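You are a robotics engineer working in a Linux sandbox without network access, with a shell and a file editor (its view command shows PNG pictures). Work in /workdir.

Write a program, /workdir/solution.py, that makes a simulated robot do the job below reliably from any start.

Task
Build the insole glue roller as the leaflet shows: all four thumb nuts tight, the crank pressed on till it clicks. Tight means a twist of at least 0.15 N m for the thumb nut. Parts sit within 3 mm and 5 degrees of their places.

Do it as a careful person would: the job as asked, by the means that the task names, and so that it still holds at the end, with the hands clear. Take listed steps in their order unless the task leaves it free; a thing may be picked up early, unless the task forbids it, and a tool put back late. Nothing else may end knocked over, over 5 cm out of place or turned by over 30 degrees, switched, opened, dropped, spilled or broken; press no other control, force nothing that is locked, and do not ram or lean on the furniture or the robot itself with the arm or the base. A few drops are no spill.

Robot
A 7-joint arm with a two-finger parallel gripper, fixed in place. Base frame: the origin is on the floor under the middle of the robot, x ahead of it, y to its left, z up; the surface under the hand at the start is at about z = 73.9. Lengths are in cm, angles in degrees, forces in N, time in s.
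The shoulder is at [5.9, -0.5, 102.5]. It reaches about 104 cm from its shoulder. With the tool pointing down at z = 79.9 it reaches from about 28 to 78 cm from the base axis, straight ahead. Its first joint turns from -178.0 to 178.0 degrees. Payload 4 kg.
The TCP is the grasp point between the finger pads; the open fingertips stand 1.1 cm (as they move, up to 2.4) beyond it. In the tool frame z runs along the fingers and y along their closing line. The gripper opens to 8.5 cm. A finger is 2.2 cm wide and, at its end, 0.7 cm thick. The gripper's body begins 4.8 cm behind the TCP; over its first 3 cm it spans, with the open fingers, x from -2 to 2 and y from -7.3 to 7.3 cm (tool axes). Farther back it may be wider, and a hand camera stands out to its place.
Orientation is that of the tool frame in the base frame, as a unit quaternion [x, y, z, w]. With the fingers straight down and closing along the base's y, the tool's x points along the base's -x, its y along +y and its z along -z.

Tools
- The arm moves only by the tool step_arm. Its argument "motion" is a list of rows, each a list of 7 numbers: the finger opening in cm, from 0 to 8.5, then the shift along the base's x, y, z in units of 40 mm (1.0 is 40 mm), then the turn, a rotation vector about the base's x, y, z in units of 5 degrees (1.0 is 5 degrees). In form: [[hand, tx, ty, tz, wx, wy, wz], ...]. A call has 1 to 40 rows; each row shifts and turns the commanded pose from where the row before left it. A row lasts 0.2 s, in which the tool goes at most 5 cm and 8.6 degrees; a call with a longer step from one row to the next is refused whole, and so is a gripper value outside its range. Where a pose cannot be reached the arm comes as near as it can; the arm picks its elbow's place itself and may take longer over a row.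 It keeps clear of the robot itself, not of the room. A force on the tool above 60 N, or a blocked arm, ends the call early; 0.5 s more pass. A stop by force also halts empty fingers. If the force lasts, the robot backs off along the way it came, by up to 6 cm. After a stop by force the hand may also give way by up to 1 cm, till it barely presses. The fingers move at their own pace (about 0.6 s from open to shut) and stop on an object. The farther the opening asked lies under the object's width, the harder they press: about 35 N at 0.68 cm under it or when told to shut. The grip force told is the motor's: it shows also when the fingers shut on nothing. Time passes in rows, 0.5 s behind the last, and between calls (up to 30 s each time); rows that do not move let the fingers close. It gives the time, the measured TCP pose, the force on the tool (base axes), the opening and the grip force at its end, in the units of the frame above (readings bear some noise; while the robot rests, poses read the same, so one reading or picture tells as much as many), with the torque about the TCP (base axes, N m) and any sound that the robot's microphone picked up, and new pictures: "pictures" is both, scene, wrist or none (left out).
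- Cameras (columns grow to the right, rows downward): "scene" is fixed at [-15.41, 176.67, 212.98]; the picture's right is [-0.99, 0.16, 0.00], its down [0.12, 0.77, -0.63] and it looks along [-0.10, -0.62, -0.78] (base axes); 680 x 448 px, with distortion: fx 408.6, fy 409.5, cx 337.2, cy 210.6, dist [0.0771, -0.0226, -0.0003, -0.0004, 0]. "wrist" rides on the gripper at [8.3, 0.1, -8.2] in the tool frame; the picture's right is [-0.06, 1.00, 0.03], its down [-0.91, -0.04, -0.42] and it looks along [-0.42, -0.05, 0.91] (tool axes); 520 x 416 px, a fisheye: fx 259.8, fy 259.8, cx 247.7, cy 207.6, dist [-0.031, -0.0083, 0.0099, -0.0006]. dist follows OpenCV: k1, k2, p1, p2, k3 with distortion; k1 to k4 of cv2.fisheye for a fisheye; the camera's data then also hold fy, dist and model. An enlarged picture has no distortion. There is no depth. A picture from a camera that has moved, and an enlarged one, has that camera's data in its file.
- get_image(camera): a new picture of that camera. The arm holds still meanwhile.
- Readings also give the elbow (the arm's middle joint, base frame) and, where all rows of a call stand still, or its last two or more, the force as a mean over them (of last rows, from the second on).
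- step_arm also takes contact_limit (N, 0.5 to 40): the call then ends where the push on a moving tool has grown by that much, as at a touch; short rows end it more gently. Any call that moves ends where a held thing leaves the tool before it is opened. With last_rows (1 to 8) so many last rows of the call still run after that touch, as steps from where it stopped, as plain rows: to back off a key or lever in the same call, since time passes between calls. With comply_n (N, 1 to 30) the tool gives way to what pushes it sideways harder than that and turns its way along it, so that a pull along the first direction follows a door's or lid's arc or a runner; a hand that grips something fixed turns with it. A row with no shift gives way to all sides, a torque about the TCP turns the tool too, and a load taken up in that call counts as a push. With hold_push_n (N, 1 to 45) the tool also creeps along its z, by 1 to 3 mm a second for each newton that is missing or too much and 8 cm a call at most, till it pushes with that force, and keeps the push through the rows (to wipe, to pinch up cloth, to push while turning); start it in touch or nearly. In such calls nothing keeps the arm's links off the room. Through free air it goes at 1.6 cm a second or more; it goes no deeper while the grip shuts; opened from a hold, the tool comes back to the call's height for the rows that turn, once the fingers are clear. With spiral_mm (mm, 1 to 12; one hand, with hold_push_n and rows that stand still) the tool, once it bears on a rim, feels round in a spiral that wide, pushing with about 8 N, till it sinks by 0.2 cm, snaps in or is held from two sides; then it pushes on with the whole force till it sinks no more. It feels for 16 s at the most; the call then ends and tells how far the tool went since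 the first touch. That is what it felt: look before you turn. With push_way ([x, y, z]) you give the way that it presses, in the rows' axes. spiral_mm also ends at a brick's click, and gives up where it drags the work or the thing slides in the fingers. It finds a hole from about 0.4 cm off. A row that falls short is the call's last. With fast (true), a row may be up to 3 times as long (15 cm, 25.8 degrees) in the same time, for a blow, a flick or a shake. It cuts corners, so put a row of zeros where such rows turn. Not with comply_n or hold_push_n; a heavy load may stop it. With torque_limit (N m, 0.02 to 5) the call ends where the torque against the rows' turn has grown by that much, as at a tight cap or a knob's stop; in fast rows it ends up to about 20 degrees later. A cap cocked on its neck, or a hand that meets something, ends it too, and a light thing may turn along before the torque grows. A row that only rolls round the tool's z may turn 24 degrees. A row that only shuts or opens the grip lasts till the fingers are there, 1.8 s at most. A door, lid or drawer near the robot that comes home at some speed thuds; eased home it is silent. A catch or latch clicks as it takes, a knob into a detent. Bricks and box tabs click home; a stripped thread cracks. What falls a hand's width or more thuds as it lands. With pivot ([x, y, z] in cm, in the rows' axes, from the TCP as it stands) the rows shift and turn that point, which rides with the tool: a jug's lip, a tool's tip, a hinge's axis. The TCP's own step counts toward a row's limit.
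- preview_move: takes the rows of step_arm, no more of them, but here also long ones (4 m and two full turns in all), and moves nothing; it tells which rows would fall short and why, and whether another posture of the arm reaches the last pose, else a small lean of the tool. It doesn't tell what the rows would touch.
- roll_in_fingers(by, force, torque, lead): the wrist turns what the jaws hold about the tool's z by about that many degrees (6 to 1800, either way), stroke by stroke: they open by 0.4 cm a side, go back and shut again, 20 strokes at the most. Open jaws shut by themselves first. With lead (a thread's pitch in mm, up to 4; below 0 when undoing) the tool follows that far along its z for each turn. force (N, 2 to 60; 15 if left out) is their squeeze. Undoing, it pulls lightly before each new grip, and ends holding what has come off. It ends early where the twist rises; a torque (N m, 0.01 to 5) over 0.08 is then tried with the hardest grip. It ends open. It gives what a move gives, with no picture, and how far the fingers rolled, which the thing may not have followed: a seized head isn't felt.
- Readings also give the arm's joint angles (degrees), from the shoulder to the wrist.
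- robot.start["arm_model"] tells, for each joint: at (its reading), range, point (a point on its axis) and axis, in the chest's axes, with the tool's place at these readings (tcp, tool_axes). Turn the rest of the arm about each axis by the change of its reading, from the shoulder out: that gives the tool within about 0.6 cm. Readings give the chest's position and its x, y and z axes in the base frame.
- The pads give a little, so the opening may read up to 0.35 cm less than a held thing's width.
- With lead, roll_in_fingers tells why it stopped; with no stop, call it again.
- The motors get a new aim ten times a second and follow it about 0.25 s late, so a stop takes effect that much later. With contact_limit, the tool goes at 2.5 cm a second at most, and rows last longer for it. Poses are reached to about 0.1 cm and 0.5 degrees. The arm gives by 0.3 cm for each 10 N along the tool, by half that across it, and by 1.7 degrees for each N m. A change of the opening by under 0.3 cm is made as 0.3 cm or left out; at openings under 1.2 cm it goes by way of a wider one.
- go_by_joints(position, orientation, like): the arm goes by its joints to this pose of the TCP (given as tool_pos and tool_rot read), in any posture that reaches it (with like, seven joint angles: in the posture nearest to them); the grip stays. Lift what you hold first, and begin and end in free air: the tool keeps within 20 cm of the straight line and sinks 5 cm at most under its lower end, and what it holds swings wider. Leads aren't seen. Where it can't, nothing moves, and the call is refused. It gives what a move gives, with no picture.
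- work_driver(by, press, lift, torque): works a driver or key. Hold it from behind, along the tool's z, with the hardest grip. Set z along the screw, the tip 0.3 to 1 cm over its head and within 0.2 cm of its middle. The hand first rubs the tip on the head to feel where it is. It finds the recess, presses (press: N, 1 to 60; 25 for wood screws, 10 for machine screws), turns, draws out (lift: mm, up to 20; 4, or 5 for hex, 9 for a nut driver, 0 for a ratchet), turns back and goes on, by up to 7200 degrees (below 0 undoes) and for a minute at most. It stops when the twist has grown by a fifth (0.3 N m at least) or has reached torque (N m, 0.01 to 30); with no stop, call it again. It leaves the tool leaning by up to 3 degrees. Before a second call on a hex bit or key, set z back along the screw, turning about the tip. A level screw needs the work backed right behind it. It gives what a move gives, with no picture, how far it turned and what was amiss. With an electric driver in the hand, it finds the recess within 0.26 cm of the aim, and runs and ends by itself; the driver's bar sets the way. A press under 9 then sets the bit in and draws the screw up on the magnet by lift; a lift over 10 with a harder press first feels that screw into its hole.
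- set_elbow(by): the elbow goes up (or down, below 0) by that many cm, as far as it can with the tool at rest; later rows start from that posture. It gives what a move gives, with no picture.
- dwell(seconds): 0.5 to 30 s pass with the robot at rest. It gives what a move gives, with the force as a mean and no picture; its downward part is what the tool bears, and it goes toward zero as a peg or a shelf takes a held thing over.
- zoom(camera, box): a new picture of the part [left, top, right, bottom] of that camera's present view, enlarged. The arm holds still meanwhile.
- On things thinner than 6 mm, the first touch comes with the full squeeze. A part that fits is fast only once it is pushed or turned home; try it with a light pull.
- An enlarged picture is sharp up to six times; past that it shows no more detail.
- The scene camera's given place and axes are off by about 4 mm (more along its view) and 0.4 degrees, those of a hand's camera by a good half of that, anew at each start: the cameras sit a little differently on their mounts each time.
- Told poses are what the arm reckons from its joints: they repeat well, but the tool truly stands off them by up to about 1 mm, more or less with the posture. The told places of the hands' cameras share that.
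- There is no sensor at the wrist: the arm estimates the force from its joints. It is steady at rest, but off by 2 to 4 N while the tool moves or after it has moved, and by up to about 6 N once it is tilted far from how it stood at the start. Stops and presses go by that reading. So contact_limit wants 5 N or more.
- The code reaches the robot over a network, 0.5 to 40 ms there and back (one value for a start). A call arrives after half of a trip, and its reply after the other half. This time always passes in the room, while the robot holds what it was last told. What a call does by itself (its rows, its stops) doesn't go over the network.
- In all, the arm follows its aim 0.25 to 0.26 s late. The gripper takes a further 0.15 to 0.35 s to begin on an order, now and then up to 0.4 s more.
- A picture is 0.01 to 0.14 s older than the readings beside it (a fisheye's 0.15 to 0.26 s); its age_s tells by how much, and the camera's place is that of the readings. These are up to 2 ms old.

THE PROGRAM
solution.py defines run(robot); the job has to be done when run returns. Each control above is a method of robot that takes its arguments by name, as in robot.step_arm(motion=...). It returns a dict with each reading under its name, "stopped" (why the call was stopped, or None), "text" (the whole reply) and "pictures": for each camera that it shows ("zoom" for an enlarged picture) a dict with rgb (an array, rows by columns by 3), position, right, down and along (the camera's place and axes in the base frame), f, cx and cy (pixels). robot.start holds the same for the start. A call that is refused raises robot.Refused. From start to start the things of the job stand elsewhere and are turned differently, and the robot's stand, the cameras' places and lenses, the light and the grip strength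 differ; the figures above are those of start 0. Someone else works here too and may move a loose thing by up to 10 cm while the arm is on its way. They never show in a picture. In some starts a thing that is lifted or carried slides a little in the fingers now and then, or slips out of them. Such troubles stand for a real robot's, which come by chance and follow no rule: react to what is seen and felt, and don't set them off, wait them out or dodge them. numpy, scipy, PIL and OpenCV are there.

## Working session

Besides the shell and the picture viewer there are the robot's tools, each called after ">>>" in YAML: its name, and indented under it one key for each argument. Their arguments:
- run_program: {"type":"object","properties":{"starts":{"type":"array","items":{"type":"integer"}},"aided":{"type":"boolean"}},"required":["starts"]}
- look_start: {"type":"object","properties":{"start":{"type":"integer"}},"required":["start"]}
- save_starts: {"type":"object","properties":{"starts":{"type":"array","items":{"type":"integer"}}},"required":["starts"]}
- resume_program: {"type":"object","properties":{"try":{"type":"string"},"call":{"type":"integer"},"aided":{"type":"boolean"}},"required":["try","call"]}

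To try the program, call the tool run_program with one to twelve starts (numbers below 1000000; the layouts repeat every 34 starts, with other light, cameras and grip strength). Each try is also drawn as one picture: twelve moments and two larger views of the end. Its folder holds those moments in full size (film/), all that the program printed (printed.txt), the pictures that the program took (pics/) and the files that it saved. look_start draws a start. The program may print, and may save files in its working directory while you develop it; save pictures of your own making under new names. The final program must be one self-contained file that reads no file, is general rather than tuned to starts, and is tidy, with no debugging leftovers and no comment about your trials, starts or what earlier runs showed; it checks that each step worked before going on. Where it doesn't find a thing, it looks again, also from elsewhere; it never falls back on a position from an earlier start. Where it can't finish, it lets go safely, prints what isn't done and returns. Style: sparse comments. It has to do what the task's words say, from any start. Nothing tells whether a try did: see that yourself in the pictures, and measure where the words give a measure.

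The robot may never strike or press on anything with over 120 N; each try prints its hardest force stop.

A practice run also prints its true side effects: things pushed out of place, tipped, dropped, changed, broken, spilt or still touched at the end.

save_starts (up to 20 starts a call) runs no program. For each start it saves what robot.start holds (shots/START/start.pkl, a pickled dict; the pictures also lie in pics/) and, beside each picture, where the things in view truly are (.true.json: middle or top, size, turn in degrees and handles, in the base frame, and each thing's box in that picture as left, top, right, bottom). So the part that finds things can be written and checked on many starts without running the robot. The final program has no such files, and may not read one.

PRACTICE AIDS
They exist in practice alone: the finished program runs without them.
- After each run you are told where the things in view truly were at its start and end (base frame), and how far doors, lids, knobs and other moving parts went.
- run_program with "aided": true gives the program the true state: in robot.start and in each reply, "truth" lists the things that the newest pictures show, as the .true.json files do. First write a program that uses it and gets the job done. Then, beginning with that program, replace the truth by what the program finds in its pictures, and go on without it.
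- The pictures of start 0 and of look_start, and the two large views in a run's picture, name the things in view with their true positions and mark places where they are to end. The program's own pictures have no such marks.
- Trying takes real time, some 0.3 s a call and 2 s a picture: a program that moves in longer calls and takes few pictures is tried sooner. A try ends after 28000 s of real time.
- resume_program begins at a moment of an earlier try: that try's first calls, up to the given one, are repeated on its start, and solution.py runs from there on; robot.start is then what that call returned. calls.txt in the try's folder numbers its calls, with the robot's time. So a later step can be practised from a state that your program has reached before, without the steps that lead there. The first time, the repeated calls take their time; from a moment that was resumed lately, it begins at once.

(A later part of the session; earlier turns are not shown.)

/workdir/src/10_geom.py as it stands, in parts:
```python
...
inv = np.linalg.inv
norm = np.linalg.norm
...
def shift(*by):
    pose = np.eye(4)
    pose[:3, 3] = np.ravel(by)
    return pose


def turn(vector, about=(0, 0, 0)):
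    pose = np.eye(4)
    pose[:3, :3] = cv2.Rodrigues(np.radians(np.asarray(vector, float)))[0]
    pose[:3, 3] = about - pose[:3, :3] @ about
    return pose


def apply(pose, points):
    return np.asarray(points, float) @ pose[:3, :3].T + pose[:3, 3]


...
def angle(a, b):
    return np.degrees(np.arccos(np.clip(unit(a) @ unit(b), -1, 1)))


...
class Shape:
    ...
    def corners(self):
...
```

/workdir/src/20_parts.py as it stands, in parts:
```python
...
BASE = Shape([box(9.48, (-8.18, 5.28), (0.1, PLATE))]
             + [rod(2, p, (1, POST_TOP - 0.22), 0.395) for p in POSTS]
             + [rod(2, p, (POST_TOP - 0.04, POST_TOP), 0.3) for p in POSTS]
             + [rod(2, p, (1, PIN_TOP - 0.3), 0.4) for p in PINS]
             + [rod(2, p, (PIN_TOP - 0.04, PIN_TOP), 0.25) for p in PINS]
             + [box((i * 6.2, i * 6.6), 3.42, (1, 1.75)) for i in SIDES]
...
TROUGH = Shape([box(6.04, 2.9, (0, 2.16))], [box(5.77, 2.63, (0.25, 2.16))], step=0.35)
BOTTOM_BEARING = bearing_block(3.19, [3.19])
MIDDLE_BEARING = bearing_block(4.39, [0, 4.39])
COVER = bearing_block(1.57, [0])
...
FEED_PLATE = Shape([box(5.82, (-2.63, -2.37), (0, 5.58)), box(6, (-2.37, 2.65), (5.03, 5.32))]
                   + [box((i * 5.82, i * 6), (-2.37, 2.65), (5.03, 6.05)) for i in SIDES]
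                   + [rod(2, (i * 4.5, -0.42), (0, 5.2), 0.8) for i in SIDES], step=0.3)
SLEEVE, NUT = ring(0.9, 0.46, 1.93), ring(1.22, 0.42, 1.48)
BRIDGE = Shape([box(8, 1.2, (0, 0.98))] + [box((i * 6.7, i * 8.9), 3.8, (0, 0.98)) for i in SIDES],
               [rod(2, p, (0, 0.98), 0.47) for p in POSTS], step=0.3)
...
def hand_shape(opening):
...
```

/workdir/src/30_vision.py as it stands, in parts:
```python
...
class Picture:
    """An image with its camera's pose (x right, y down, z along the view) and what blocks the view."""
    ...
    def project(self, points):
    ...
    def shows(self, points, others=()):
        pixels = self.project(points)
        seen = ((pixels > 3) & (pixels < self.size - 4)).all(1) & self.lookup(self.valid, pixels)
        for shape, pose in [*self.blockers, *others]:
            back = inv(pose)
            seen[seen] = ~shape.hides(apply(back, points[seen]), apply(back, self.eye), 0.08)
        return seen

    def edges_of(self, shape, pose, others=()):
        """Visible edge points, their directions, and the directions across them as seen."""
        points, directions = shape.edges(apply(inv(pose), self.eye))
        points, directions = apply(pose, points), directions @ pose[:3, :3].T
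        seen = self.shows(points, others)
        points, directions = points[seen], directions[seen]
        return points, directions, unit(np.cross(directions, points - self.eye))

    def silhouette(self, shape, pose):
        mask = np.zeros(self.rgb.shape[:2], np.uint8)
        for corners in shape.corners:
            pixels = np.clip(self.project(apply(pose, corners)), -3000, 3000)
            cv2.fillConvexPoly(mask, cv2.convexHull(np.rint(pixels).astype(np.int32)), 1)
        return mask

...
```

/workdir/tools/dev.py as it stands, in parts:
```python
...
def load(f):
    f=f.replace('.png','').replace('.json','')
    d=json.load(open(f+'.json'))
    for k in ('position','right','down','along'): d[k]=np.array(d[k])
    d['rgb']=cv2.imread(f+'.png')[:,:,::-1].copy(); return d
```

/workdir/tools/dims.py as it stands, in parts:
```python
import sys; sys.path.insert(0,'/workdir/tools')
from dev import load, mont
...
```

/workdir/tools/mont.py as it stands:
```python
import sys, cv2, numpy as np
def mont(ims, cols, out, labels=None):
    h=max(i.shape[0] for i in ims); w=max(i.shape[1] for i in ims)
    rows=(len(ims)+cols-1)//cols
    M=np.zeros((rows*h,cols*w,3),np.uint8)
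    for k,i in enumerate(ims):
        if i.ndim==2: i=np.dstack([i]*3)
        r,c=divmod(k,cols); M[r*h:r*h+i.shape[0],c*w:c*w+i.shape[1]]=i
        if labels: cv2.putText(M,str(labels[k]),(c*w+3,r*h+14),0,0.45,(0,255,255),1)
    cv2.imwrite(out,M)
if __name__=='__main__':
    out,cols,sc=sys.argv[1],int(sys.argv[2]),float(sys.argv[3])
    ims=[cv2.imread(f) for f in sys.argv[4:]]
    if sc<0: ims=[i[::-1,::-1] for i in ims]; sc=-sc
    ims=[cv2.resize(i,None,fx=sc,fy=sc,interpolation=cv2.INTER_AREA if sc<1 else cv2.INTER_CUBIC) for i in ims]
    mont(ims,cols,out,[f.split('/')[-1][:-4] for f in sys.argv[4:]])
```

>>> run_program:
  starts: [20,32,30,14,23,19,21,4,8,28,16,29]
  aided: true

```text
start 20: the program ran to its end; ended at 51 s after 29 calls; force stops 0; side effects: none; picture: runs/009_start20/film.png
truly, at the start (base frame, cm): glue roller base middle [47.4, 31.4, 81.2], turned -66.0 degrees; glue trough middle [33.8, 24.2, 74.5], turned -133.0 degrees; bottom bearing middle [75.1, 1.5, 75.0], turned -39.0 degrees; bottom bearing middle [65.5, 13.8, 75.0], turned -108.0 degrees; ribbed roller middle [33.9, 50.4, 76.4], turned -145.0 degrees; feed plate middle [39.9, 14.7, 76.5], turned -41.0 degrees; middle bearing middle [45.4, 0.6, 75.6], turned -163.0 degrees; middle bearing middle [53.0, 11.7, 75.6], turned 122.0 degrees; rubber roller middle [39.7, 55.7, 76.4], turned 35.0 degrees; bearing cover middle [58.0, 3.4, 74.2], turned -152.0 degrees; bearing cover middle [56.0, -6.0, 74.2], turned -165.0 degrees; buffer sleeve middle [88.0, 19.4, 74.4], turned 70.0 degrees; buffer sleeve middle [54.7, 38.1, 74.4], turned -85.0 degrees; buffer sleeve middle [60.5, 19.5, 74.4], turned -153.0 degrees; buffer sleeve middle [62.6,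 -16.6, 74.4], turned 12.0 degrees; top bridge middle [25.9, 39.9, 73.9], turned -65.0 degrees
truly, at the end (base frame, cm): glue roller base middle [47.4, 31.4, 81.2], turned -66.0 degrees; glue trough middle [33.8, 24.2, 74.5], turned -133.0 degrees; bottom bearing middle [75.1, 1.5, 75.0], turned -39.0 degrees; bottom bearing middle [65.5, 13.8, 75.0], turned -108.0 degrees; ribbed roller middle [33.9, 50.4, 76.4], turned -145.0 degrees; feed plate middle [39.9, 14.7, 76.5], turned -41.0 degrees; middle bearing middle [45.4, 0.6, 75.6], turned -163.0 degrees; middle bearing middle [53.0, 11.7, 75.6], turned 122.0 degrees; rubber roller middle [39.7, 55.7, 76.4], turned 35.0 degrees; bearing cover middle [58.0, 3.4, 74.2], turned -152.0 degrees; bearing cover middle [56.0, -6.0, 74.2], turned -165.0 degrees; buffer sleeve middle [88.0, 19.4, 74.4], turned 70.0 degrees; buffer sleeve middle [54.7, 38.1, 74.4], turned -85.0 degrees; buffer sleeve middle [60.5, 19.5, 74.4], turned -153.0 degrees; top bridge middle [25.9, 39.9, 73.9], turned -65.0 degrees; thumb nut middle [86.4, 11.6, 74.2], turned -19.0 degrees
51 8036 4.0 -1.3

start 32: the program ran to its end; ended at 52 s after 29 calls; force stops 0; side effects: none; picture: runs/009_start32/film.png
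truly, at the start (base frame, cm): glue roller base middle [41.3, 47.3, 82.3], turned 41.0 degrees; glue trough middle [26.0, 38.7, 75.6], turned -53.0 degrees; bottom bearing middle [86.8, 27.8, 76.1], turned -32.0 degrees; bottom bearing middle [50.7, 39.3, 76.1], turned 27.0 degrees; ribbed roller middle [27.2, 61.9, 77.5], turned -145.0 degrees; feed plate middle [36.3, 24.4, 77.5], turned -60.0 degrees; middle bearing middle [50.2, 0.8, 76.7], turned 66.0 degrees; middle bearing middle [47.6, 15.0, 76.7], turned 112.0 degrees; rubber roller middle [33.0, 67.2, 77.5], turned 35.0 degrees; bearing cover middle [74.5, 10.8, 75.3], turned 146.0 degrees; bearing cover middle [59.4, 23.3, 75.3], turned 89.0 degrees; buffer sleeve middle [41.7, 15.9, 75.5], turned 110.0 degrees; buffer sleeve middle [40.1, 33.5, 75.5], turned -169.0 degrees; buffer sleeve middle [49.3, 29.9, 75.5], turned -47.0 degrees; buffer sleeve middle [44.2, 28.1, 75.5], turned -23.0 degrees; top bridge middle [15.2, 60.5, 75.0], turned -64.0 degrees
truly, at the end (base frame, cm): glue roller base middle [41.3, 47.3, 82.3], turned 41.0 degrees; glue trough middle [26.0, 38.7, 75.6], turned -53.0 degrees; bottom bearing middle [50.7, 39.3, 76.1], turned 27.0 degrees; ribbed roller middle [27.2, 61.9, 77.5], turned -145.0 degrees; feed plate middle [36.3, 24.4, 77.5], turned -60.0 degrees; middle bearing middle [50.2, 0.8, 76.7], turned 66.0 degrees; middle bearing middle [47.6, 15.0, 76.7], turned 112.0 degrees; rubber roller middle [33.0, 67.2, 77.5], turned 35.0 degrees; bearing cover middle [74.5, 10.8, 75.3], turned 146.0 degrees; bearing cover middle [59.4, 23.3, 75.3], turned 89.0 degrees; buffer sleeve middle [41.7, 15.9, 75.5], turned 110.0 degrees; buffer sleeve middle [40.1, 33.5, 75.5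], turned -169.0 degrees; buffer sleeve middle [49.3, 29.9, 75.5], turned -47.0 degrees; buffer sleeve middle [44.2, 28.1, 75.5], turned -23.0 degrees; top bridge middle [15.2, 60.5, 75.0], turned -64.0 degrees; thumb nut middle [48.5, 8.4, 75.2], turned -76.0 degrees
50 8090 3.95 0.3

start 30: the program ran to its end; ended at 52 s after 29 calls; force stops 0; side effects: none; picture: runs/009_start30/film.png
truly, at the start (base frame, cm): glue roller base middle [44.9, -46.9, 81.9], turned -68.0 degrees; glue trough middle [36.7, -23.2, 75.1], turned -151.0 degrees; bottom bearing middle [-3.7, -61.8, 75.6], turned 104.0 degrees; bottom bearing middle [33.5, -55.8, 75.6], turned 15.0 degrees; ribbed roller middle [59.3, -23.6, 77.0], turned 132.0 degrees; feed plate middle [27.2, -32.9, 77.1], turned -5.0 degrees; middle bearing middle [28.1, -58.3, 76.3], turned -33.0 degrees; middle bearing middle [6.0, -56.1, 76.3], turned 48.0 degrees; rubber roller middle [65.3, -28.8, 77.0], turned -48.0 degrees; bearing cover middle [13.4, -74.9, 74.8], turned 159.0 degrees; bearing cover middle [8.5, -46.2, 74.8], turned -59.0 degrees; buffer sleeve middle [17.6, -48.2, 75.0], turned -65.0 degrees; buffer sleeve middle [19.7, -70.7, 75.0], turned -67.0 degrees; buffer sleeve middle [6.3, -40.5, 75.0], turned -159.0 degrees; buffer sleeve middle [17.0, -42.5, 75.0], turned -112.0 degrees; top bridge middle [50.6, -13.5, 74.5], turned 165.0 degrees
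truly, at the end (base frame, cm): glue roller base middle [44.9, -46.9, 81.9], turned -68.0 degrees; glue trough middle [36.7, -23.2, 75.1], turned -151.0 degrees; bottom bearing middle [-3.7, -61.8, 75.6], turned 104.0 degrees; bottom bearing middle [33.5, -55.8, 75.6], turned 15.0 degrees; ribbed roller middle [59.3, -23.6, 77.0], turned 132.0 degrees; feed plate middle [27.2, -32.9, 77.1], turned -5.0 degrees; middle bearing middle [28.1, -58.3, 76.3], turned -33.0 degrees; middle bearing middle [6.0, -56.1, 76.3], turned 48.0 degrees; rubber roller middle [65.3, -28.8, 77.0], turned -48.0 degrees; bearing cover middle [13.4, -74.9, 74.8], turned 159.0 degrees; bearing cover middle [8.5, -46.2, 74.8], turned -59.0 degrees; buffer sleeve middle [17.6, -48.2, 75.0], turned -65.0 degrees; buffer sleeve middle [19.7, -70.7, 75.0], turned -67.0 degrees; buffer sleeve middle [6.3, -40.5, 75.0], turned -159.0 degrees; buffer sleeve middle [17.0, -42.5, 75.0], turned -112.0 degrees; top bridge middle [50.6, -13.5, 74.5], turned 165.0 degrees
52 8064 4.01 0.9

start 14: the program ran to its end; ended at 56 s after 29 calls; force stops 0; side effects: none; picture: runs/009_start14/film.png
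truly, at the start (base frame, cm): glue roller base middle [40.1, 45.1, 82.3], turned 143.0 degrees; glue trough middle [26.3, 39.4, 75.6], turned -49.0 degrees; bottom bearing middle [55.9, 48.3, 76.1], turned -112.0 degrees; bottom bearing middle [64.1, 39.8, 76.1], turned -42.0 degrees; ribbed roller middle [20.4, 62.2, 77.5], turned -133.0 degrees; feed plate middle [36.0, 25.1, 77.5], turned -50.0 degrees; middle bearing middle [47.3, 22.2, 76.7], turned -23.0 degrees; middle bearing middle [78.3, 34.8, 76.7], turned -59.0 degrees; rubber roller middle [24.9, 68.7, 77.5], turned 47.0 degrees; bearing cover middle [79.9, 19.6, 75.3], turned 91.0 degrees; bearing cover middle [53.7, 17.2, 75.3], turned 129.0 degrees; buffer sleeve middle [48.3, 11.7, 75.5], turned 167.0 degrees; buffer sleeve middle [46.8, 52.3, 75.5], turned -75.0 degrees; buffer sleeve middle [69.3, 30.0, 75.5], turned -148.0 degrees; buffer sleeve middle [53.2, 33.7, 75.5], turned 15.0 degrees; top bridge middle [13.9, 49.4, 75.0], turned -145.0 degrees
truly, at the end (base frame, cm): glue roller base middle [40.1, 45.1, 82.3], turned 143.0 degrees; glue trough middle [26.3, 39.4, 75.6], turned -49.0 degrees; bottom bearing middle [55.9, 48.3, 76.1], turned -112.0 degrees; bottom bearing middle [64.1, 39.8, 76.1], turned -42.0 degrees; ribbed roller middle [20.4, 62.2, 77.5], turned -133.0 degrees; feed plate middle [36.0, 25.1, 77.5], turned -50.0 degrees; middle bearing middle [47.3, 22.2, 76.7], turned -23.0 degrees; middle bearing middle [78.3, 34.8, 76.7], turned -59.0 degrees; rubber roller middle [24.9, 68.7, 77.5], turned 47.0 degrees; bearing cover middle [79.9, 19.6, 75.3], turned 91.0 degrees; bearing cover middle [53.7, 17.2, 75.3], turned 129.0 degrees; buffer sleeve middle [48.3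, 11.7, 75.5], turned 167.0 degrees; buffer sleeve middle [46.8, 52.3, 75.5], turned -75.0 degrees; buffer sleeve middle [69.3, 30.0, 75.5], turned -148.0 degrees; buffer sleeve middle [53.2, 33.7, 75.5], turned 15.0 degrees; top bridge middle [13.9, 49.4, 75.0], turned -145.0 degrees
53 8091 3.97 0.7

start 23: the program ran to its end; ended at 54 s after 29 calls; force stops 0; side effects: none; picture: runs/009_start23/film.png
truly, at the start (base frame, cm): glue roller base middle [37.7, 54.5, 80.9], turned -20.0 degrees; glue trough middle [16.3, 50.3, 74.1], turned -160.0 degrees; bottom bearing middle [24.6, 45.7, 74.6], turned -26.0 degrees; bottom bearing middle [74.2, 45.2, 74.6], turned 115.0 degrees; ribbed roller middle [18.1, 69.1, 76.0], turned -130.0 degrees; feed plate middle [30.6, 37.3, 76.1], turned -31.0 degrees; middle bearing middle [69.2, 37.4, 75.3], turned 26.0 degrees; middle bearing middle [64.0, 10.3, 75.3], turned -75.0 degrees; rubber roller middle [22.3, 75.8, 76.0], turned 50.0 degrees; bearing cover middle [56.2, 48.9, 73.8], turned -111.0 degrees; bearing cover middle [54.4, 34.5, 73.8], turned 140.0 degrees; buffer sleeve middle [72.8, 18.4, 74.0], turned -125.0 degrees; buffer sleeve middle [47.1, 38.7, 74.0], turned 30.0 degrees; buffer sleeve middle [64.1, 33.1, 74.0], turned -149.0 degrees; top bridge middle [0.4, 62.8, 73.5], turned -44.0 degrees; thumb nut middle [46.0, 23.2, 73.8], turned -75.0 degrees
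truly, at the end (base frame, cm): glue roller base middle [37.7, 54.5, 80.9], turned -20.0 degrees; glue trough middle [16.3, 50.3, 74.1], turned -160.0 degrees; bottom bearing middle [24.6, 45.7, 74.6], turned -26.0 degrees; bottom bearing middle [74.2, 45.2, 74.6], turned 115.0 degrees; ribbed roller middle [18.1, 69.1, 76.0], turned -130.0 degrees; feed plate middle [30.6, 37.3, 76.1], turned -31.0 degrees; middle bearing middle [69.2, 37.4, 75.3], turned 26.0 degrees; middle bearing middle [64.0, 10.3, 75.3], turned -75.0 degrees; rubber roller middle [22.3, 75.8, 76.0], turned 50.0 degrees; bearing cover middle [56.2, 48.9, 73.8], turned -111.0 degrees; bearing cover middle [54.4, 34.5, 73.8], turned 140.0 degrees; buffer sleeve middle [47.1, 38.7, 74.0], turned 30.0 degrees; buffer sleeve middle [53.5, 18.4, 74.0], turned 122.0 degrees; buffer sleeve middle [64.1, 33.1, 74.0], turned -149.0 degrees; top bridge middle [0.4, 62.8, 73.5], turned -44.0 degrees; thumb nut middle [46.0, 23.2, 73.8], turned -75.0 degrees
56 8060 4.08 1.0

start 19: the program ran to its end; ended at 53 s after 29 calls; force stops 0; side effects: none; picture: runs/009_start19/film.png
truly, at the start (base frame, cm): glue roller base middle [35.6, 46.4, 81.3], turned 71.0 degrees; glue trough middle [18.2, 34.1, 74.6], turned -17.0 degrees; bottom bearing middle [42.7, 25.9, 75.1], turned 53.0 degrees; bottom bearing middle [48.1, 6.7, 75.1], turned -135.0 degrees; ribbed roller middle [14.6, 55.9, 76.5], turned -129.0 degrees; feed plate middle [29.4, 23.5, 76.5], turned -33.0 degrees; middle bearing middle [52.7, 15.7, 75.7], turned 156.0 degrees; middle bearing middle [51.9, 36.7, 75.7], turned 154.0 degrees; rubber roller middle [18.7, 62.7, 76.5], turned 51.0 degrees; bearing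 cover middle [65.9, 17.6, 74.3], turned -145.0 degrees; bearing cover middle [78.7, 35.1, 74.3], turned -145.0 degrees; buffer sleeve middle [42.5, 15.1, 74.5], turned 115.0 degrees; buffer sleeve middle [49.8, 46.0, 74.5], turned -85.0 degrees; buffer sleeve middle [51.8, 28.8, 74.5], turned -151.0 degrees; buffer sleeve middle [64.3, 35.1, 74.5], turned 60.0 degrees; top bridge middle [3.8, 45.8, 74.0], turned -56.0 degrees
truly, at the end (base frame, cm): glue roller base middle [35.6, 46.4, 81.3], turned 71.0 degrees; glue trough middle [18.2, 34.1, 74.6], turned -17.0 degrees; bottom bearing middle [42.7, 25.9, 75.1], turned 53.0 degrees; bottom bearing middle [48.1, 6.7, 75.1], turned -135.0 degrees; ribbed roller middle [14.6, 55.9, 76.5], turned -129.0 degrees; feed plate middle [29.4, 23.5, 76.5], turned -33.0 degrees; middle bearing middle [52.7, 15.7, 75.7], turned 156.0 degrees; middle bearing middle [51.9, 36.7, 75.7], turned 154.0 degrees; rubber roller middle [18.7, 62.7, 76.5], turned 51.0 degrees; bearing cover middle [65.9, 17.6, 74.3], turned -145.0 degrees; bearing cover middle [78.7, 35.1, 74.3], turned -145.0 degrees; buffer sleeve middle [42.5, 15.1, 74.5], turned 115.0 degrees; buffer sleeve middle [49.8, 46.0, 74.5], turned -85.0 degrees; buffer sleeve middle [51.8, 28.8, 74.5], turned -151.0 degrees; buffer sleeve middle [64.3, 35.1, 74.5], turned 60.0 degrees; top bridge middle [3.8, 45.8, 74.0], turned -56.0 degrees
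52 8088 3.97 0.5

start 21: the program crashed; ended at 30 s after 18 calls; force stops 0; side effects: none; picture: runs/009_start21/film.png
truly, at the start (base frame, cm): glue roller base middle [49.8, 52.8, 82.5], turned -38.0 degrees; glue trough middle [32.5, 40.4, 75.8], turned -120.0 degrees; bottom bearing middle [57.7, 19.2, 76.3], turned 145.0 degrees; bottom bearing middle [53.0, 34.1, 76.3], turned 141.0 degrees; ribbed roller middle [28.9, 64.0, 77.7], turned -138.0 degrees; feed plate middle [46.2, 24.0, 77.7], turned -68.0 degrees; middle bearing middle [64.5, 33.0, 76.9], turned -45.0 degrees; middle bearing middle [75.1, 25.5, 76.9], turned 25.0 degrees; rubber roller middle [34.1, 70.0, 77.7], turned 42.0 degrees; bearing cover middle [49.0, 14.7, 75.5], turned -74.0 degrees; bearing cover middle [45.7, 37.1, 75.5], turned 32.0 degrees; buffer sleeve middle [77.1, 35.0, 75.7], turned 3.0 degrees; buffer sleeve middle [67.2, 30.1, 75.7], turned 17.0 degrees; buffer sleeve middle [61.0, 36.4, 75.7], turned 128.0 degrees; top bridge middle [17.2, 56.8, 75.2], turned -19.0 degrees; thumb nut middle [40.9, 35.7, 75.4], turned -50.0 degrees
truly, at the end (base frame, cm): glue roller base middle [49.8, 52.8, 82.5], turned -38.0 degrees; glue trough middle [32.5, 40.4, 75.8], turned -120.0 degrees; bottom bearing middle [57.7, 19.2, 76.3], turned 145.0 degrees; bottom bearing middle [53.0, 34.1, 76.3], turned 141.0 degrees; ribbed roller middle [28.9, 64.0, 77.7], turned -138.0 degrees; feed plate middle [46.2, 24.0, 77.7], turned -68.0 degrees; middle bearing middle [64.5, 33.0, 76.9], turned -45.0 degrees; middle bearing middle [75.1, 25.5, 76.9], turned 25.0 degrees; rubber roller middle [34.1, 70.0, 77.7], turned 42.0 degrees; bearing cover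 middle [49.0, 14.7, 75.5], turned -74.0 degrees; bearing cover middle [45.7, 37.1, 75.5], turned 32.0 degrees; buffer sleeve middle [77.1, 35.0, 75.7], turned 3.0 degrees; buffer sleeve middle [67.2, 30.1, 75.7], turned 17.0 degrees; buffer sleeve middle [61.0, 36.4, 75.7], turned 128.0 degrees; top bridge middle [17.2, 56.8, 75.2], turned -19.0 degrees; thumb nut middle [40.9, 35.7, 75.4], turned -50.0 degrees
Traceback (most recent call last):
  File "solution.py", line 609, in run
    to(hand_pose(apply(B,(0,0,24))+2*heading(az+ph),az+ph),3)
    ~~^^^^^^^^^^^^^^^^^^^^^^^^^^^^^^^^^^^^^^^^^^^^^^^^^^^^^^^
  File "solution.py", line 600, in to
    def to(T,rest=2): arm.go(arm.swing(arm.aim,T)+[T]*rest)
                      ~~~~~~^^^^^^^^^^^^^^^^^^^^^^^^^^^^^^^
  File "solution.py", line 558, in go
    raise Trouble(stop)
<run_path>.Trouble: the pose is out of reach

start 4: the program ran to its end; ended at 52 s after 29 calls; force stops 0; side effects: none; picture: runs/009_start4/film.png
truly, at the start (base frame, cm): glue roller base middle [52.9, -30.3, 81.7], turned -55.0 degrees; glue trough middle [48.0, -1.3, 75.0], turned -115.0 degrees; bottom bearing middle [37.2, -28.6, 75.5], turned -36.0 degrees; bottom bearing middle [58.2, -9.4, 75.5], turned 128.0 degrees; ribbed roller middle [70.4, 2.2, 76.9], turned 150.0 degrees; feed plate middle [38.6, -16.8, 76.9], turned -124.0 degrees; middle bearing middle [23.6, -49.5, 76.1], turned 150.0 degrees; middle bearing middle [28.8, -37.5, 76.1], turned -179.0 degrees; rubber roller middle [77.6, -0.9, 76.9], turned -30.0 degrees; bearing cover middle [29.3, -26.1, 74.7], turned 156.0 degrees; bearing cover middle [49.5, -64.4, 74.7], turned -89.0 degrees; buffer sleeve middle [37.8, -37.8, 74.9], turned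 -24.0 degrees; buffer sleeve middle [43.3, -40.1, 74.9], turned 78.0 degrees; top bridge middle [60.6, 13.6, 74.4], turned -168.0 degrees; thumb nut middle [39.1, -45.6, 74.6], turned 162.0 degrees; thumb nut middle [37.2, -57.3, 74.6], turned 170.0 degrees
truly, at the end (base frame, cm): glue roller base middle [52.9, -30.3, 81.7], turned -55.0 degrees; glue trough middle [48.0, -1.3, 75.0], turned -115.0 degrees; bottom bearing middle [37.2, -28.6, 75.5], turned -36.0 degrees; bottom bearing middle [58.2, -9.4, 75.5], turned 128.0 degrees; ribbed roller middle [70.4, 2.2, 76.9], turned 150.0 degrees; feed plate middle [38.6, -16.8, 76.9], turned -124.0 degrees; middle bearing middle [23.6, -49.5, 76.1], turned 150.0 degrees; middle bearing middle [28.8, -37.5, 76.1], turned -179.0 degrees; rubber roller middle [77.6, -0.9, 76.9], turned -30.0 degrees; bearing cover middle [29.3, -26.1, 74.7], turned 156.0 degrees; bearing cover middle [49.5, -64.4, 74.7], turned -89.0 degrees; buffer sleeve middle [37.8, -37.8, 74.9], turned -24.0 degrees; buffer sleeve middle [66.3, -63.1, 74.9], turned 141.0 degrees; buffer sleeve middle [72.4, -14.0, 74.9], turned 37.0 degrees; buffer sleeve middle [43.3, -40.1, 74.9], turned 78.0 degrees; top bridge middle [60.6, 13.6, 74.4], turned -168.0 degrees
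49 8087 3.98 0.4

start 8: the program ran to its end; ended at 53 s after 29 calls; force stops 0; side effects: none; picture: runs/009_start8/film.png
truly, at the start (base frame, cm): glue roller base middle [41.4, -30.0, 81.4], turned -116.0 degrees; glue trough middle [36.0, -10.8, 74.7], turned 138.0 degrees; bottom bearing middle [28.6, -46.1, 75.2], turned -24.0 degrees; bottom bearing middle [26.1, -70.2, 75.2], turned 117.0 degrees; ribbed roller middle [53.4, -7.9, 76.6], turned 148.0 degrees; feed plate middle [11.9, -46.2, 76.6], turned -112.0 degrees; middle bearing middle [29.1, -18.4, 75.8], turned -50.0 degrees; middle bearing middle [45.8, -64.8, 75.8], turned -45.0 degrees; rubber roller middle [60.6, -11.2, 76.6], turned -32.0 degrees; bearing cover middle [6.0, -45.1, 74.4], turned 156.0 degrees; bearing cover middle [2.5, -58.1, 74.4], turned -23.0 degrees; buffer sleeve middle [25.9, -30.6, 74.6], turned 151.0 degrees; buffer sleeve middle [47.3, -40.3, 74.6], turned 107.0 degrees; buffer sleeve middle [10.6, -66.1, 74.6], turned 10.0 degrees; buffer sleeve middle [49.4, -44.1, 74.6], turned -14.0 degrees; top bridge middle [43.2, 3.9, 74.1], turned 80.0 degrees
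truly, at the end (base frame, cm): glue roller base middle [41.4, -30.0, 81.4], turned -116.0 degrees; glue trough middle [36.0, -10.8, 74.7], turned 138.0 degrees; bottom bearing middle [28.6, -46.1, 75.2], turned -24.0 degrees; bottom bearing middle [26.1, -70.2, 75.2], turned 117.0 degrees; ribbed roller middle [53.4, -7.9, 76.6], turned 148.0 degrees; feed plate middle [11.9, -46.2, 76.6], turned -112.0 degrees; middle bearing middle [29.1, -18.4, 75.8], turned -50.0 degrees; middle bearing middle [45.8, -64.8, 75.8], turned -45.0 degrees; rubber roller middle [60.6, -11.2, 76.6], turned -32.0 degrees; bearing cover middle [6.0, -45.1, 74.4], turned 156.0 degrees; bearing cover middle [2.5, -58.1, 74.4], turned -23.0 degrees; buffer sleeve middle [25.9, -30.6, 74.6], turned 151.0 degrees; buffer sleeve middle [47.3, -40.3, 74.6], turned 107.0 degrees; buffer sleeve middle [49.4, -44.1, 74.6], turned -14.0 degrees; top bridge middle [43.2, 3.9, 74.1], turned 80.0 degrees; thumb nut middle [30.1, -39.5, 74.3], turned -21.0 degrees
53 8065 3.98 0.4

start 28: the program ran to its end; ended at 52 s after 29 calls; force stops 0; side effects: none; picture: runs/009_start28/film.png
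truly, at the start (base frame, cm): glue roller base middle [36.2, 38.8, 81.8], turned -54.0 degrees; glue trough middle [19.3, 41.1, 75.1], turned -61.0 degrees; bottom bearing middle [59.3, 36.0, 75.6], turned 104.0 degrees; bottom bearing middle [45.8, 12.0, 75.6], turned -75.0 degrees; ribbed roller middle [23.3, 62.4, 77.0], turned -145.0 degrees; feed plate middle [23.5, 24.3, 77.0], turned 124.0 degrees; middle bearing middle [40.0, 22.8, 76.2], turned -129.0 degrees; middle bearing middle [50.3, 28.2, 76.2], turned 62.0 degrees; rubber roller middle [29.1, 67.7, 77.0], turned 35.0 degrees; bearing cover middle [36.9, 13.4, 74.8], turned -58.0 degrees; bearing cover middle [52.4, 47.6, 74.8], turned 27.0 degrees; buffer sleeve middle [33.3, 22.7, 75.0], turned 91.0 degrees; buffer sleeve middle [67.2, 14.5, 75.0], turned 36.0 degrees; buffer sleeve middle [60.8, 27.2, 75.0], turned -63.0 degrees; buffer sleeve middle [55.1, 21.5, 75.0], turned -105.0 degrees; top bridge middle [4.3, 62.2, 74.5], turned 138.0 degrees
truly, at the end (base frame, cm): glue roller base middle [36.2, 38.8, 81.8], turned -54.0 degrees; glue trough middle [19.3, 41.1, 75.1], turned -61.0 degrees; bottom bearing middle [59.3, 36.0, 75.6], turned 104.0 degrees; bottom bearing middle [45.8, 12.0, 75.6], turned -75.0 degrees; ribbed roller middle [23.3, 62.4, 77.0], turned -145.0 degrees; feed plate middle [23.5, 24.3, 77.0], turned 124.0 degrees; middle bearing middle [40.0, 22.8, 76.2], turned -129.0 degrees; middle bearing middle [50.3, 28.2, 76.2], turned 62.0 degrees; rubber roller middle [29.1, 67.7, 77.0], turned 35.0 degrees; bearing cover middle [36.9, 13.4, 74.8], turned -58.0 degrees; bearing cover middle [52.4, 47.6, 74.8], turned 27.0 degrees; buffer sleeve middle [33.3, 22.7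, 75.0], turned 91.0 degrees; buffer sleeve middle [67.2, 14.5, 75.0], turned 36.0 degrees; buffer sleeve middle [60.8, 27.2, 75.0], turned -63.0 degrees; buffer sleeve middle [55.1, 21.5, 75.0], turned -105.0 degrees; top bridge middle [4.3, 62.2, 74.5], turned 138.0 degrees
49 8034 3.97 -1.1

start 16: the program ran to its end; ended at 51 s after 29 calls; force stops 0; side effects: none; picture: runs/009_start16/film.png
truly, at the start (base frame, cm): glue roller base middle [46.8, 20.8, 82.5], turned -72.0 degrees; glue trough middle [29.5, 26.8, 75.7], turned -76.0 degrees; bottom bearing middle [60.1, 26.8, 76.2], turned -91.0 degrees; bottom bearing middle [56.1, -0.7, 76.2], turned -165.0 degrees; ribbed roller middle [43.4, 46.9, 77.6], turned -173.0 degrees; feed plate middle [32.3, 10.3, 77.7], turned -92.0 degrees; middle bearing middle [31.2, -8.0, 76.9], turned 147.0 degrees; middle bearing middle [57.2, -23.8, 76.9], turned -110.0 degrees; rubber roller middle [51.0, 49.0, 77.6], turned 7.0 degrees; bearing cover middle [51.0, -1.2, 75.4], turned 166.0 degrees; bearing cover middle [62.8, -17.3, 75.4], turned -138.0 degrees; buffer sleeve middle [57.5, -13.2, 75.6], turned -56.0 degrees; buffer sleeve middle [60.1, 15.3, 75.6], turned -163.0 degrees; buffer sleeve middle [37.9, -4.1, 75.6], turned -104.0 degrees; buffer sleeve middle [55.0, -8.7, 75.6], turned -158.0 degrees; top bridge middle [30.8, 49.7, 75.1], turned -90.0 degrees
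truly, at the end (base frame, cm): glue roller base middle [46.8, 20.8, 82.5], turned -72.0 degrees; glue trough middle [29.5, 26.8, 75.7], turned -76.0 degrees; bottom bearing middle [60.1, 26.8, 76.2], turned -91.0 degrees; bottom bearing middle [56.1, -0.7, 76.2], turned -165.0 degrees; ribbed roller middle [43.4, 46.9, 77.6], turned -173.0 degrees; feed plate middle [32.3, 10.3, 77.7], turned -92.0 degrees; middle bearing middle [31.2, -8.0, 76.9], turned 147.0 degrees; middle bearing middle [57.2, -23.8, 76.9], turned -110.0 degrees; rubber roller middle [51.0, 49.0, 77.6], turned 7.0 degrees; bearing cover middle [51.0, -1.2, 75.4], turned 166.0 degrees; bearing cover middle [62.8, -17.3, 75.4], turned -138.0 degrees; buffer sleeve middle [57.5, -13.2, 75.6], turned -56.0 degrees; buffer sleeve middle [60.1, 15.3, 75.6], turned -163.0 degrees; buffer sleeve middle [37.9, -4.1, 75.6], turned -104.0 degrees; buffer sleeve middle [55.0, -8.7, 75.6], turned -158.0 degrees; top bridge middle [30.8, 49.7, 75.1], turned -90.0 degrees
53 8063 4.01 -0.1

start 29: the program ran to its end; ended at 50 s after 29 calls; force stops 0; side effects: none; picture: runs/009_start29/film.png
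truly, at the start (base frame, cm): glue roller base middle [64.9, -0.9, 82.2], turned 59.0 degrees; glue trough middle [49.4, 10.8, 75.5], turned 163.0 degrees; bottom bearing middle [44.7, 2.6, 76.0], turned -93.0 degrees; bottom bearing middle [41.6, -48.1, 76.0], turned -159.0 degrees; ribbed roller middle [65.5, 23.4, 77.4], turned 171.0 degrees; feed plate middle [51.6, -25.8, 77.4], turned 177.0 degrees; middle bearing middle [38.1, -21.0, 76.6], turned -179.0 degrees; middle bearing middle [70.2, -26.3, 76.6], turned 100.0 degrees; rubber roller middle [73.4, 23.2, 77.4], turned -9.0 degrees; bearing cover middle [48.1, -17.2, 75.2], turned 84.0 degrees; bearing cover middle [38.4, -38.7, 75.2], turned 138.0 degrees; buffer sleeve middle [66.6, -21.1, 75.4], turned -95.0 degrees; buffer sleeve middle [63.7, -16.4, 75.4], turned -101.0 degrees; buffer sleeve middle [49.0, -11.2, 75.4], turned -1.0 degrees; buffer sleeve middle [51.3, 4.1, 75.4], turned -41.0 degrees; top bridge middle [53.8, 29.1, 74.9], turned 105.0 degrees
truly, at the end (base frame, cm): glue roller base middle [64.9, -0.9, 82.2], turned 59.0 degrees; glue trough middle [49.4, 10.8, 75.5], turned 163.0 degrees; bottom bearing middle [44.7, 2.6, 76.0], turned -93.0 degrees; bottom bearing middle [41.6, -48.1, 76.0], turned -159.0 degrees; ribbed roller middle [65.5, 23.4, 77.4], turned 171.0 degrees; feed plate middle [51.6, -25.8, 77.4], turned 177.0 degrees; middle bearing middle [38.1, -21.0, 76.6], turned -179.0 degrees; middle bearing middle [70.2, -26.3, 76.6], turned 100.0 degrees; rubber roller middle [73.4, 23.2, 77.4], turned -9.0 degrees; bearing cover middle [48.1, -17.2, 75.2], turned 84.0 degrees; bearing cover middle [38.4, -38.7, 75.2], turned 138.0 degrees; buffer sleeve middle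 [66.6, -21.1, 75.4], turned -95.0 degrees; buffer sleeve middle [63.7, -16.4, 75.4], turned -101.0 degrees; buffer sleeve middle [49.0, -11.2, 75.4], turned -1.0 degrees; buffer sleeve middle [51.3, 4.1, 75.4], turned -41.0 degrees; top bridge middle [53.8, 29.1, 74.9], turned 105.0 degrees
50 8037 3.96 0.0
```

```bash
cd /workdir
python3 - <<'E'
import json,numpy as np
for i in range(34):
    t=json.load(open(f'shots/{i}/pics/000_scene.true.json'))['things'][0]
    a=np.radians(t['yaw']); R=np.array([[np.cos(a),-np.sin(a)],[np.sin(a),np.cos(a)]]); c=t['centre'][:2]+R@[0,1.45]-[6,0]; z0=t['foot_top_z'][0]
    def over(p,h): return np.linalg.norm(c+R@p)-np.sqrt(72.0**2-(z0+h-102.5)**2)
    n=max(over([x,y],19.5+31) for x in(-7.8,7.8) for y in(-2.7,2.7)); b=max(over([x,0],22.5+31) for x in(-7.8,7.8))
    k=[over([11.8+31.5*np.sin(np.radians(th)),0],4.6+31.5*np.cos(np.radians(th))) for th in (15,25,35)]
    print(i,'r%.0f rel%.0f nut%.1f mb%.1f crank'%(np.linalg.norm(c),(t['yaw']-np.degrees(np.arctan2(c[1],c[0]))+180)%360-180,n,b),np.round(k),'near',round(np.linalg.norm(c+R@[25,0])))
E
cat > tools/off.py <<'E'
import sys,glob,pickle,time; sys.path.insert(0,'/workdir/tools')
from mont import mont
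for _f in sorted(glob.glob('/workdir/src/*.py')): exec(compile(open(_f).read(),_f,'exec'))
np.set_printoptions(precision=2,suppress=True,linewidth=200)
def data(s): return pickle.load(open(sorted(glob.glob(f'/workdir/runs/00[89]_start{s}/data.pkl'))[0],'rb'))
STARTS=[2,9,33,20,32,30,14,23,19,4,8,28,16,29]
def mk(d,k): return Picture(k['rgb'],k['pose'],k['f'],k['centre'],k['fisheye'],[(hand_shape(round(k['opening'],1)),k['pose']@inv(d['mount']))])
def draw(p,items,im=None,col=(0,255,255)):
    im=p.rgb[:,:,::-1].copy() if im is None else im
    for s,T in items:
        for u in p.project(p.edges_of(s,T)[0]): cv2.circle(im,tuple(np.rint(u*16).astype(int)),8,col,-1,cv2.LINE_AA,4)
    return im
E
python3 - <<'E'
exec(open('tools/off.py').read())
ims=[]
for s in (33,2):
    d=data(s); ims+=[cv2.resize(k['rgb'][:,:,::-1],(390,312),interpolation=cv2.INTER_AREA) for k in d['survey'][1:]+[d['cal'][0],d['fing']]]
mont(ims,4,'tmp/a.png')
E
```

```text
0 r51 rel-171 nut-9.5 mb-8.9 crank [-40. -45. -50.] near 27
1 r62 rel-176 nut1.2 mb2.0 crank [-30. -35. -40.] near 37
2 r58 rel-118 nut-4.2 mb-5.5 crank [-20. -20. -20.] near 52
3 r52 rel-88 nut-12.4 mb-14.0 crank [-15. -13. -11.] near 59
4 r56 rel-23 nut-4.0 mb-3.9 crank [ 3.  8. 13.] near 80
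5 r48 rel-68 nut-15.1 mb-16.4 crank [-14. -10.  -7.] near 62
6 r53 rel-94 nut-12.1 mb-13.7 crank [-17. -15. -13.] near 57
7 r41 rel-89 nut-23.8 mb-25.4 crank [-26. -23. -21.] near 48
8 r48 rel-76 nut-15.9 mb-17.4 crank [-16. -13. -10.] near 59
9 r56 rel-110 nut-7.3 mb-8.6 crank [-19. -19. -19.] near 53
10 r67 rel-85 nut1.7 mb0.1 crank [-0.  1.  3.] near 73
11 r54 rel-60 nut-8.2 mb-9.4 crank [-6. -2.  1.] near 70
12 r52 rel-107 nut-11.1 mb-12.5 crank [-22. -21. -20.] near 51
13 r58 rel-121 nut-4.4 mb-5.5 crank [-21. -22. -22.] near 50
14 r55 rel90 nut-10.1 mb-11.7 crank [-13. -11.  -9.] near 60
15 r52 rel-108 nut-11.4 mb-12.8 crank [-22. -22. -21.] near 50
16 r47 rel-99 nut-16.8 mb-18.3 crank [-23. -22. -20.] near 50
17 r60 rel-141 nut-1.3 mb-1.8 crank [-26. -29. -31.] near 43
18 r46 rel-102 nut-17.7 mb-19.2 crank [-25. -24. -22.] near 48
19 r55 rel12 nut-5.8 mb-5.3 crank [ 3.  8. 12.] near 79
20 r53 rel-103 nut-10.6 mb-12.1 crank [-19. -18. -17.] near 54
21 r70 rel-88 nut5.1 mb3.4 crank [2. 3. 5.] near 75
22 r56 rel-39 nut-4.9 mb-5.4 crank [1. 5. 9.] near 77
23 r64 rel-80 nut-0.0 mb-1.6 crank [-1.  1.  4.] near 73
24 r55 rel154 nut-5.3 mb-5.4 crank [-33. -37. -41.] near 35
25 r49 rel-19 nut-11.7 mb-11.5 crank [-4.  1.  6.] near 73
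26 r57 rel43 nut-4.2 mb-4.8 crank [1. 5. 9.] near 77
27 r44 rel-178 nut-16.9 mb-16.0 crank [-48. -53. -58.] near 19
28 r51 rel-106 nut-12.9 mb-14.3 crank [-23. -22. -21.] near 50
29 r58 rel59 nut-4.2 mb-5.4 crank [-2.  2.  5.] near 74
30 r61 rel-19 nut1.1 mb1.3 crank [ 9. 14. 18.] near 85
31 r49 rel14 nut-11.5 mb-11.0 crank [-4.  1.  6.] near 73
32 r59 rel-14 nut-0.8 mb-0.4 crank [ 7. 12. 17.] near 84
33 r62 rel-68 nut-0.6 mb-1.9 crank [1. 4. 7.] near 75
```

View /workdir/tmp/a.png

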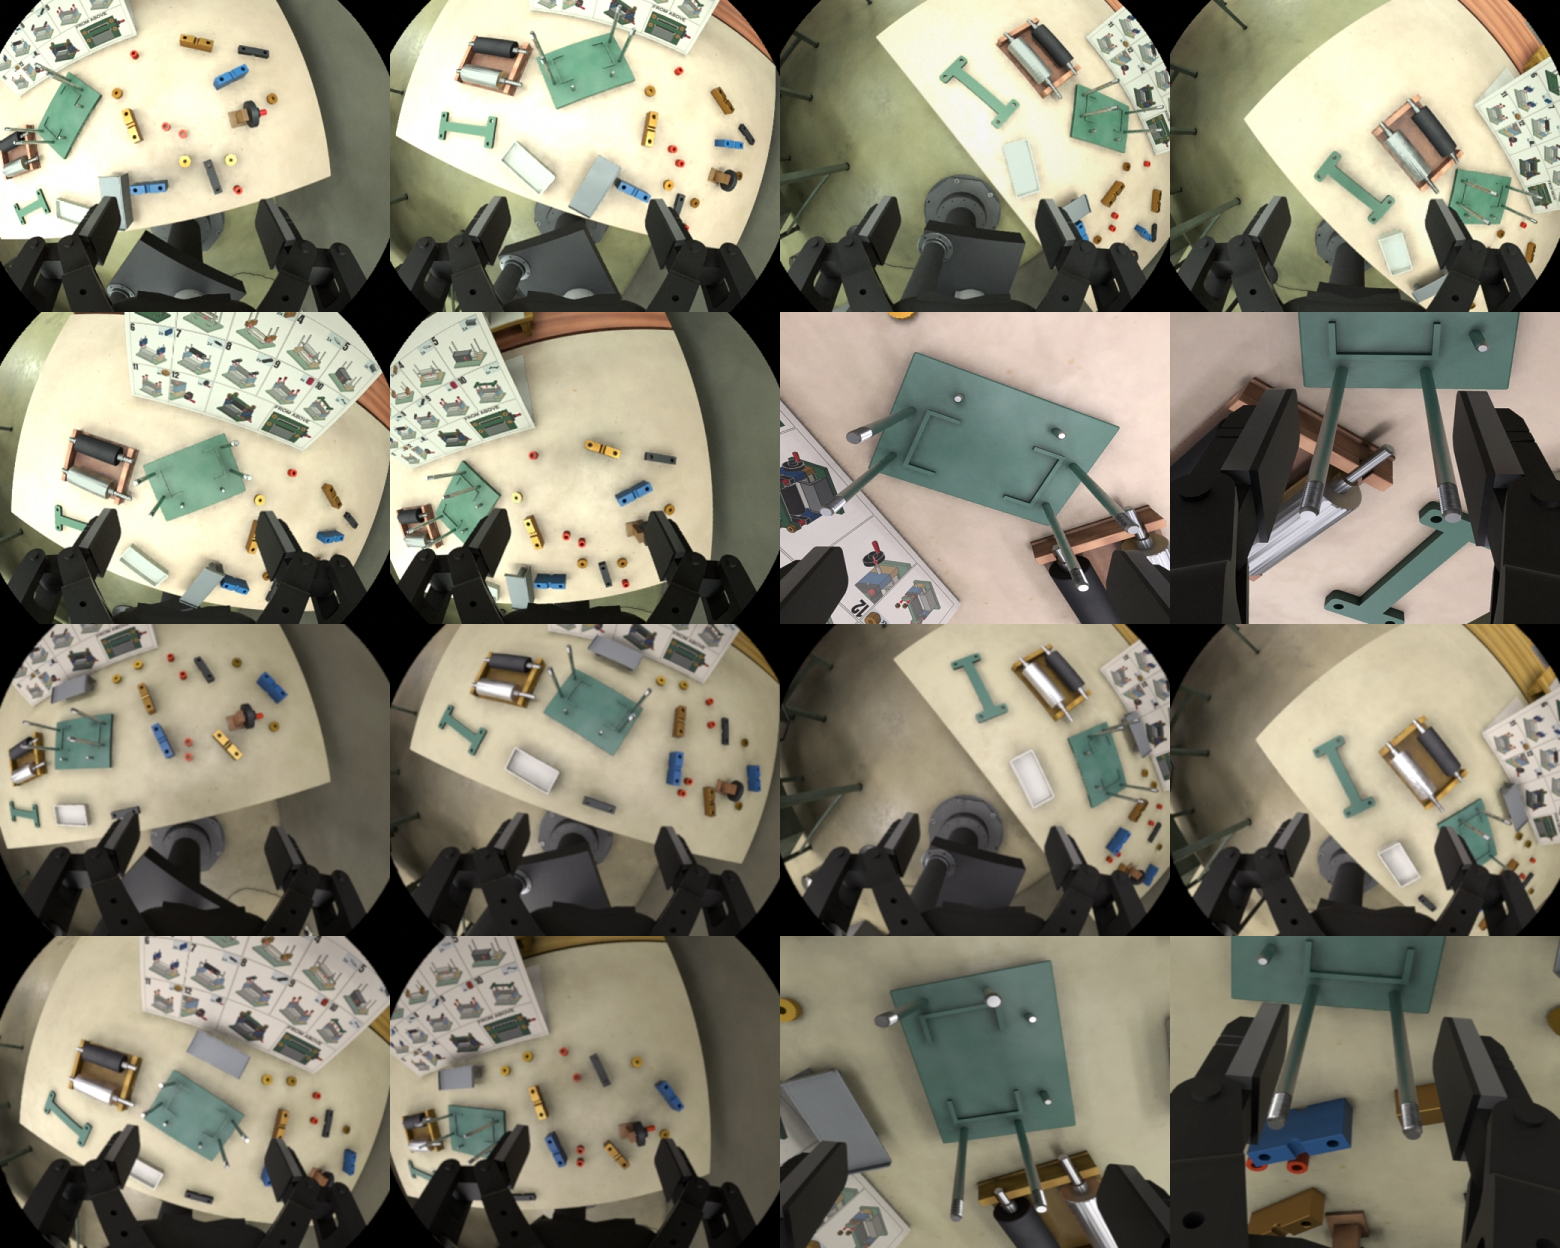

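```bash
cd /workdir; cat > tmp/col.py <<'E'
exec(open('tools/off.py').read())
K={'glue roller base':(BASE,(0,1.45,0),(0,120,0)),'glue trough':(TROUGH,0*Z,(255,0,255)),'bottom bearing':(BOTTOM_BEARING,0*Z,(0,140,220)),'feed plate':(FEED_PLATE,0*Z,(200,200,0)),'middle bearing':(MIDDLE_BEARING,0*Z,(255,0,0)),'bearing cover':(COVER,0*Z,(0,0,0)),'buffer sleeve':(SLEEVE,0*Z,(0,0,255)),'top bridge':(BRIDGE,0*Z,(0,220,0)),'thumb nut':(NUT,0*Z,(0,220,220))}
ims=[np.full((500,600,3),255,np.uint8) for _ in range(3)]
st={}
for im in ims:
    for k in range(0,600,50): cv2.line(im,(k,0),(k,500),(200 if k==300 else 235,)*3); cv2.line(im,(0,k),(600,k),(200 if k==250 else 235,)*3)
for s in STARTS:
    d=data(s); th={(t['name'],tuple(t['centre'])):t for t in d['truth']}
    for k in d['survey'][1:]+d['cal']:
        p=mk(d,k); L=np.log(p.smooth+10); lum=L.mean(2)
        gm=np.hypot(cv2.Sobel(cv2.GaussianBlur(lum,(0,0),1),cv2.CV_32F,1,0),cv2.Sobel(cv2.GaussianBlur(lum,(0,0),1),cv2.CV_32F,0,1))/8
        n,lab=cv2.connectedComponents(((gm<.012)&p.valid).astype(np.uint8),connectivity=4); w=np.bincount(lab.ravel(),np.exp(4*lum).ravel()); w[0]=0; tb=lab==w.argmax()
        L=L-np.median(L[tb],0)
        def add(name,v,c):
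            a,b,l=v[0]-v[1],v[2]-v[1],v.mean(); st.setdefault(name,[]).append((a,b,l))
            cv2.circle(ims[0],(int(300+200*a),int(250-200*b)),1,c,-1); cv2.circle(ims[1],(int(300+200*l),int(250-200*b)),1,c,-1); cv2.circle(ims[2],(int(300+200*l),int(250-200*a)),1,c,-1)
        for t in th.values():
            if t['name'] not in K: continue
            sh,o,c=K[t['name']]; T=shift(*t['centre'][:2],d['B'][2,3])@turn(t['yaw']*Z)@shift(o)
            if not p.shows(apply(T,sh.corners[0])).all() or angle(T[:3,3]-p.eye,-Z)>40: continue
            m=cv2.erode(p.silhouette(sh,T),np.ones((3,3)))>0
            add(t['name'],np.median(L[m],0),c)
        v=L[tb]; add('shadow',v[v.mean(1)<=np.percentile(v.mean(1),.5)].mean(0),(150,150,150))
mont(ims,3,'tmp/a.png')
for k,v in st.items(): print(k,len(v),np.percentile(v,[1,50,99],axis=0).T.ravel())
E
python3 tmp/col.py
```

```text
shadow 140 [-0.08  0.    0.05 -0.12 -0.    0.12 -0.7  -0.27 -0.15]
```

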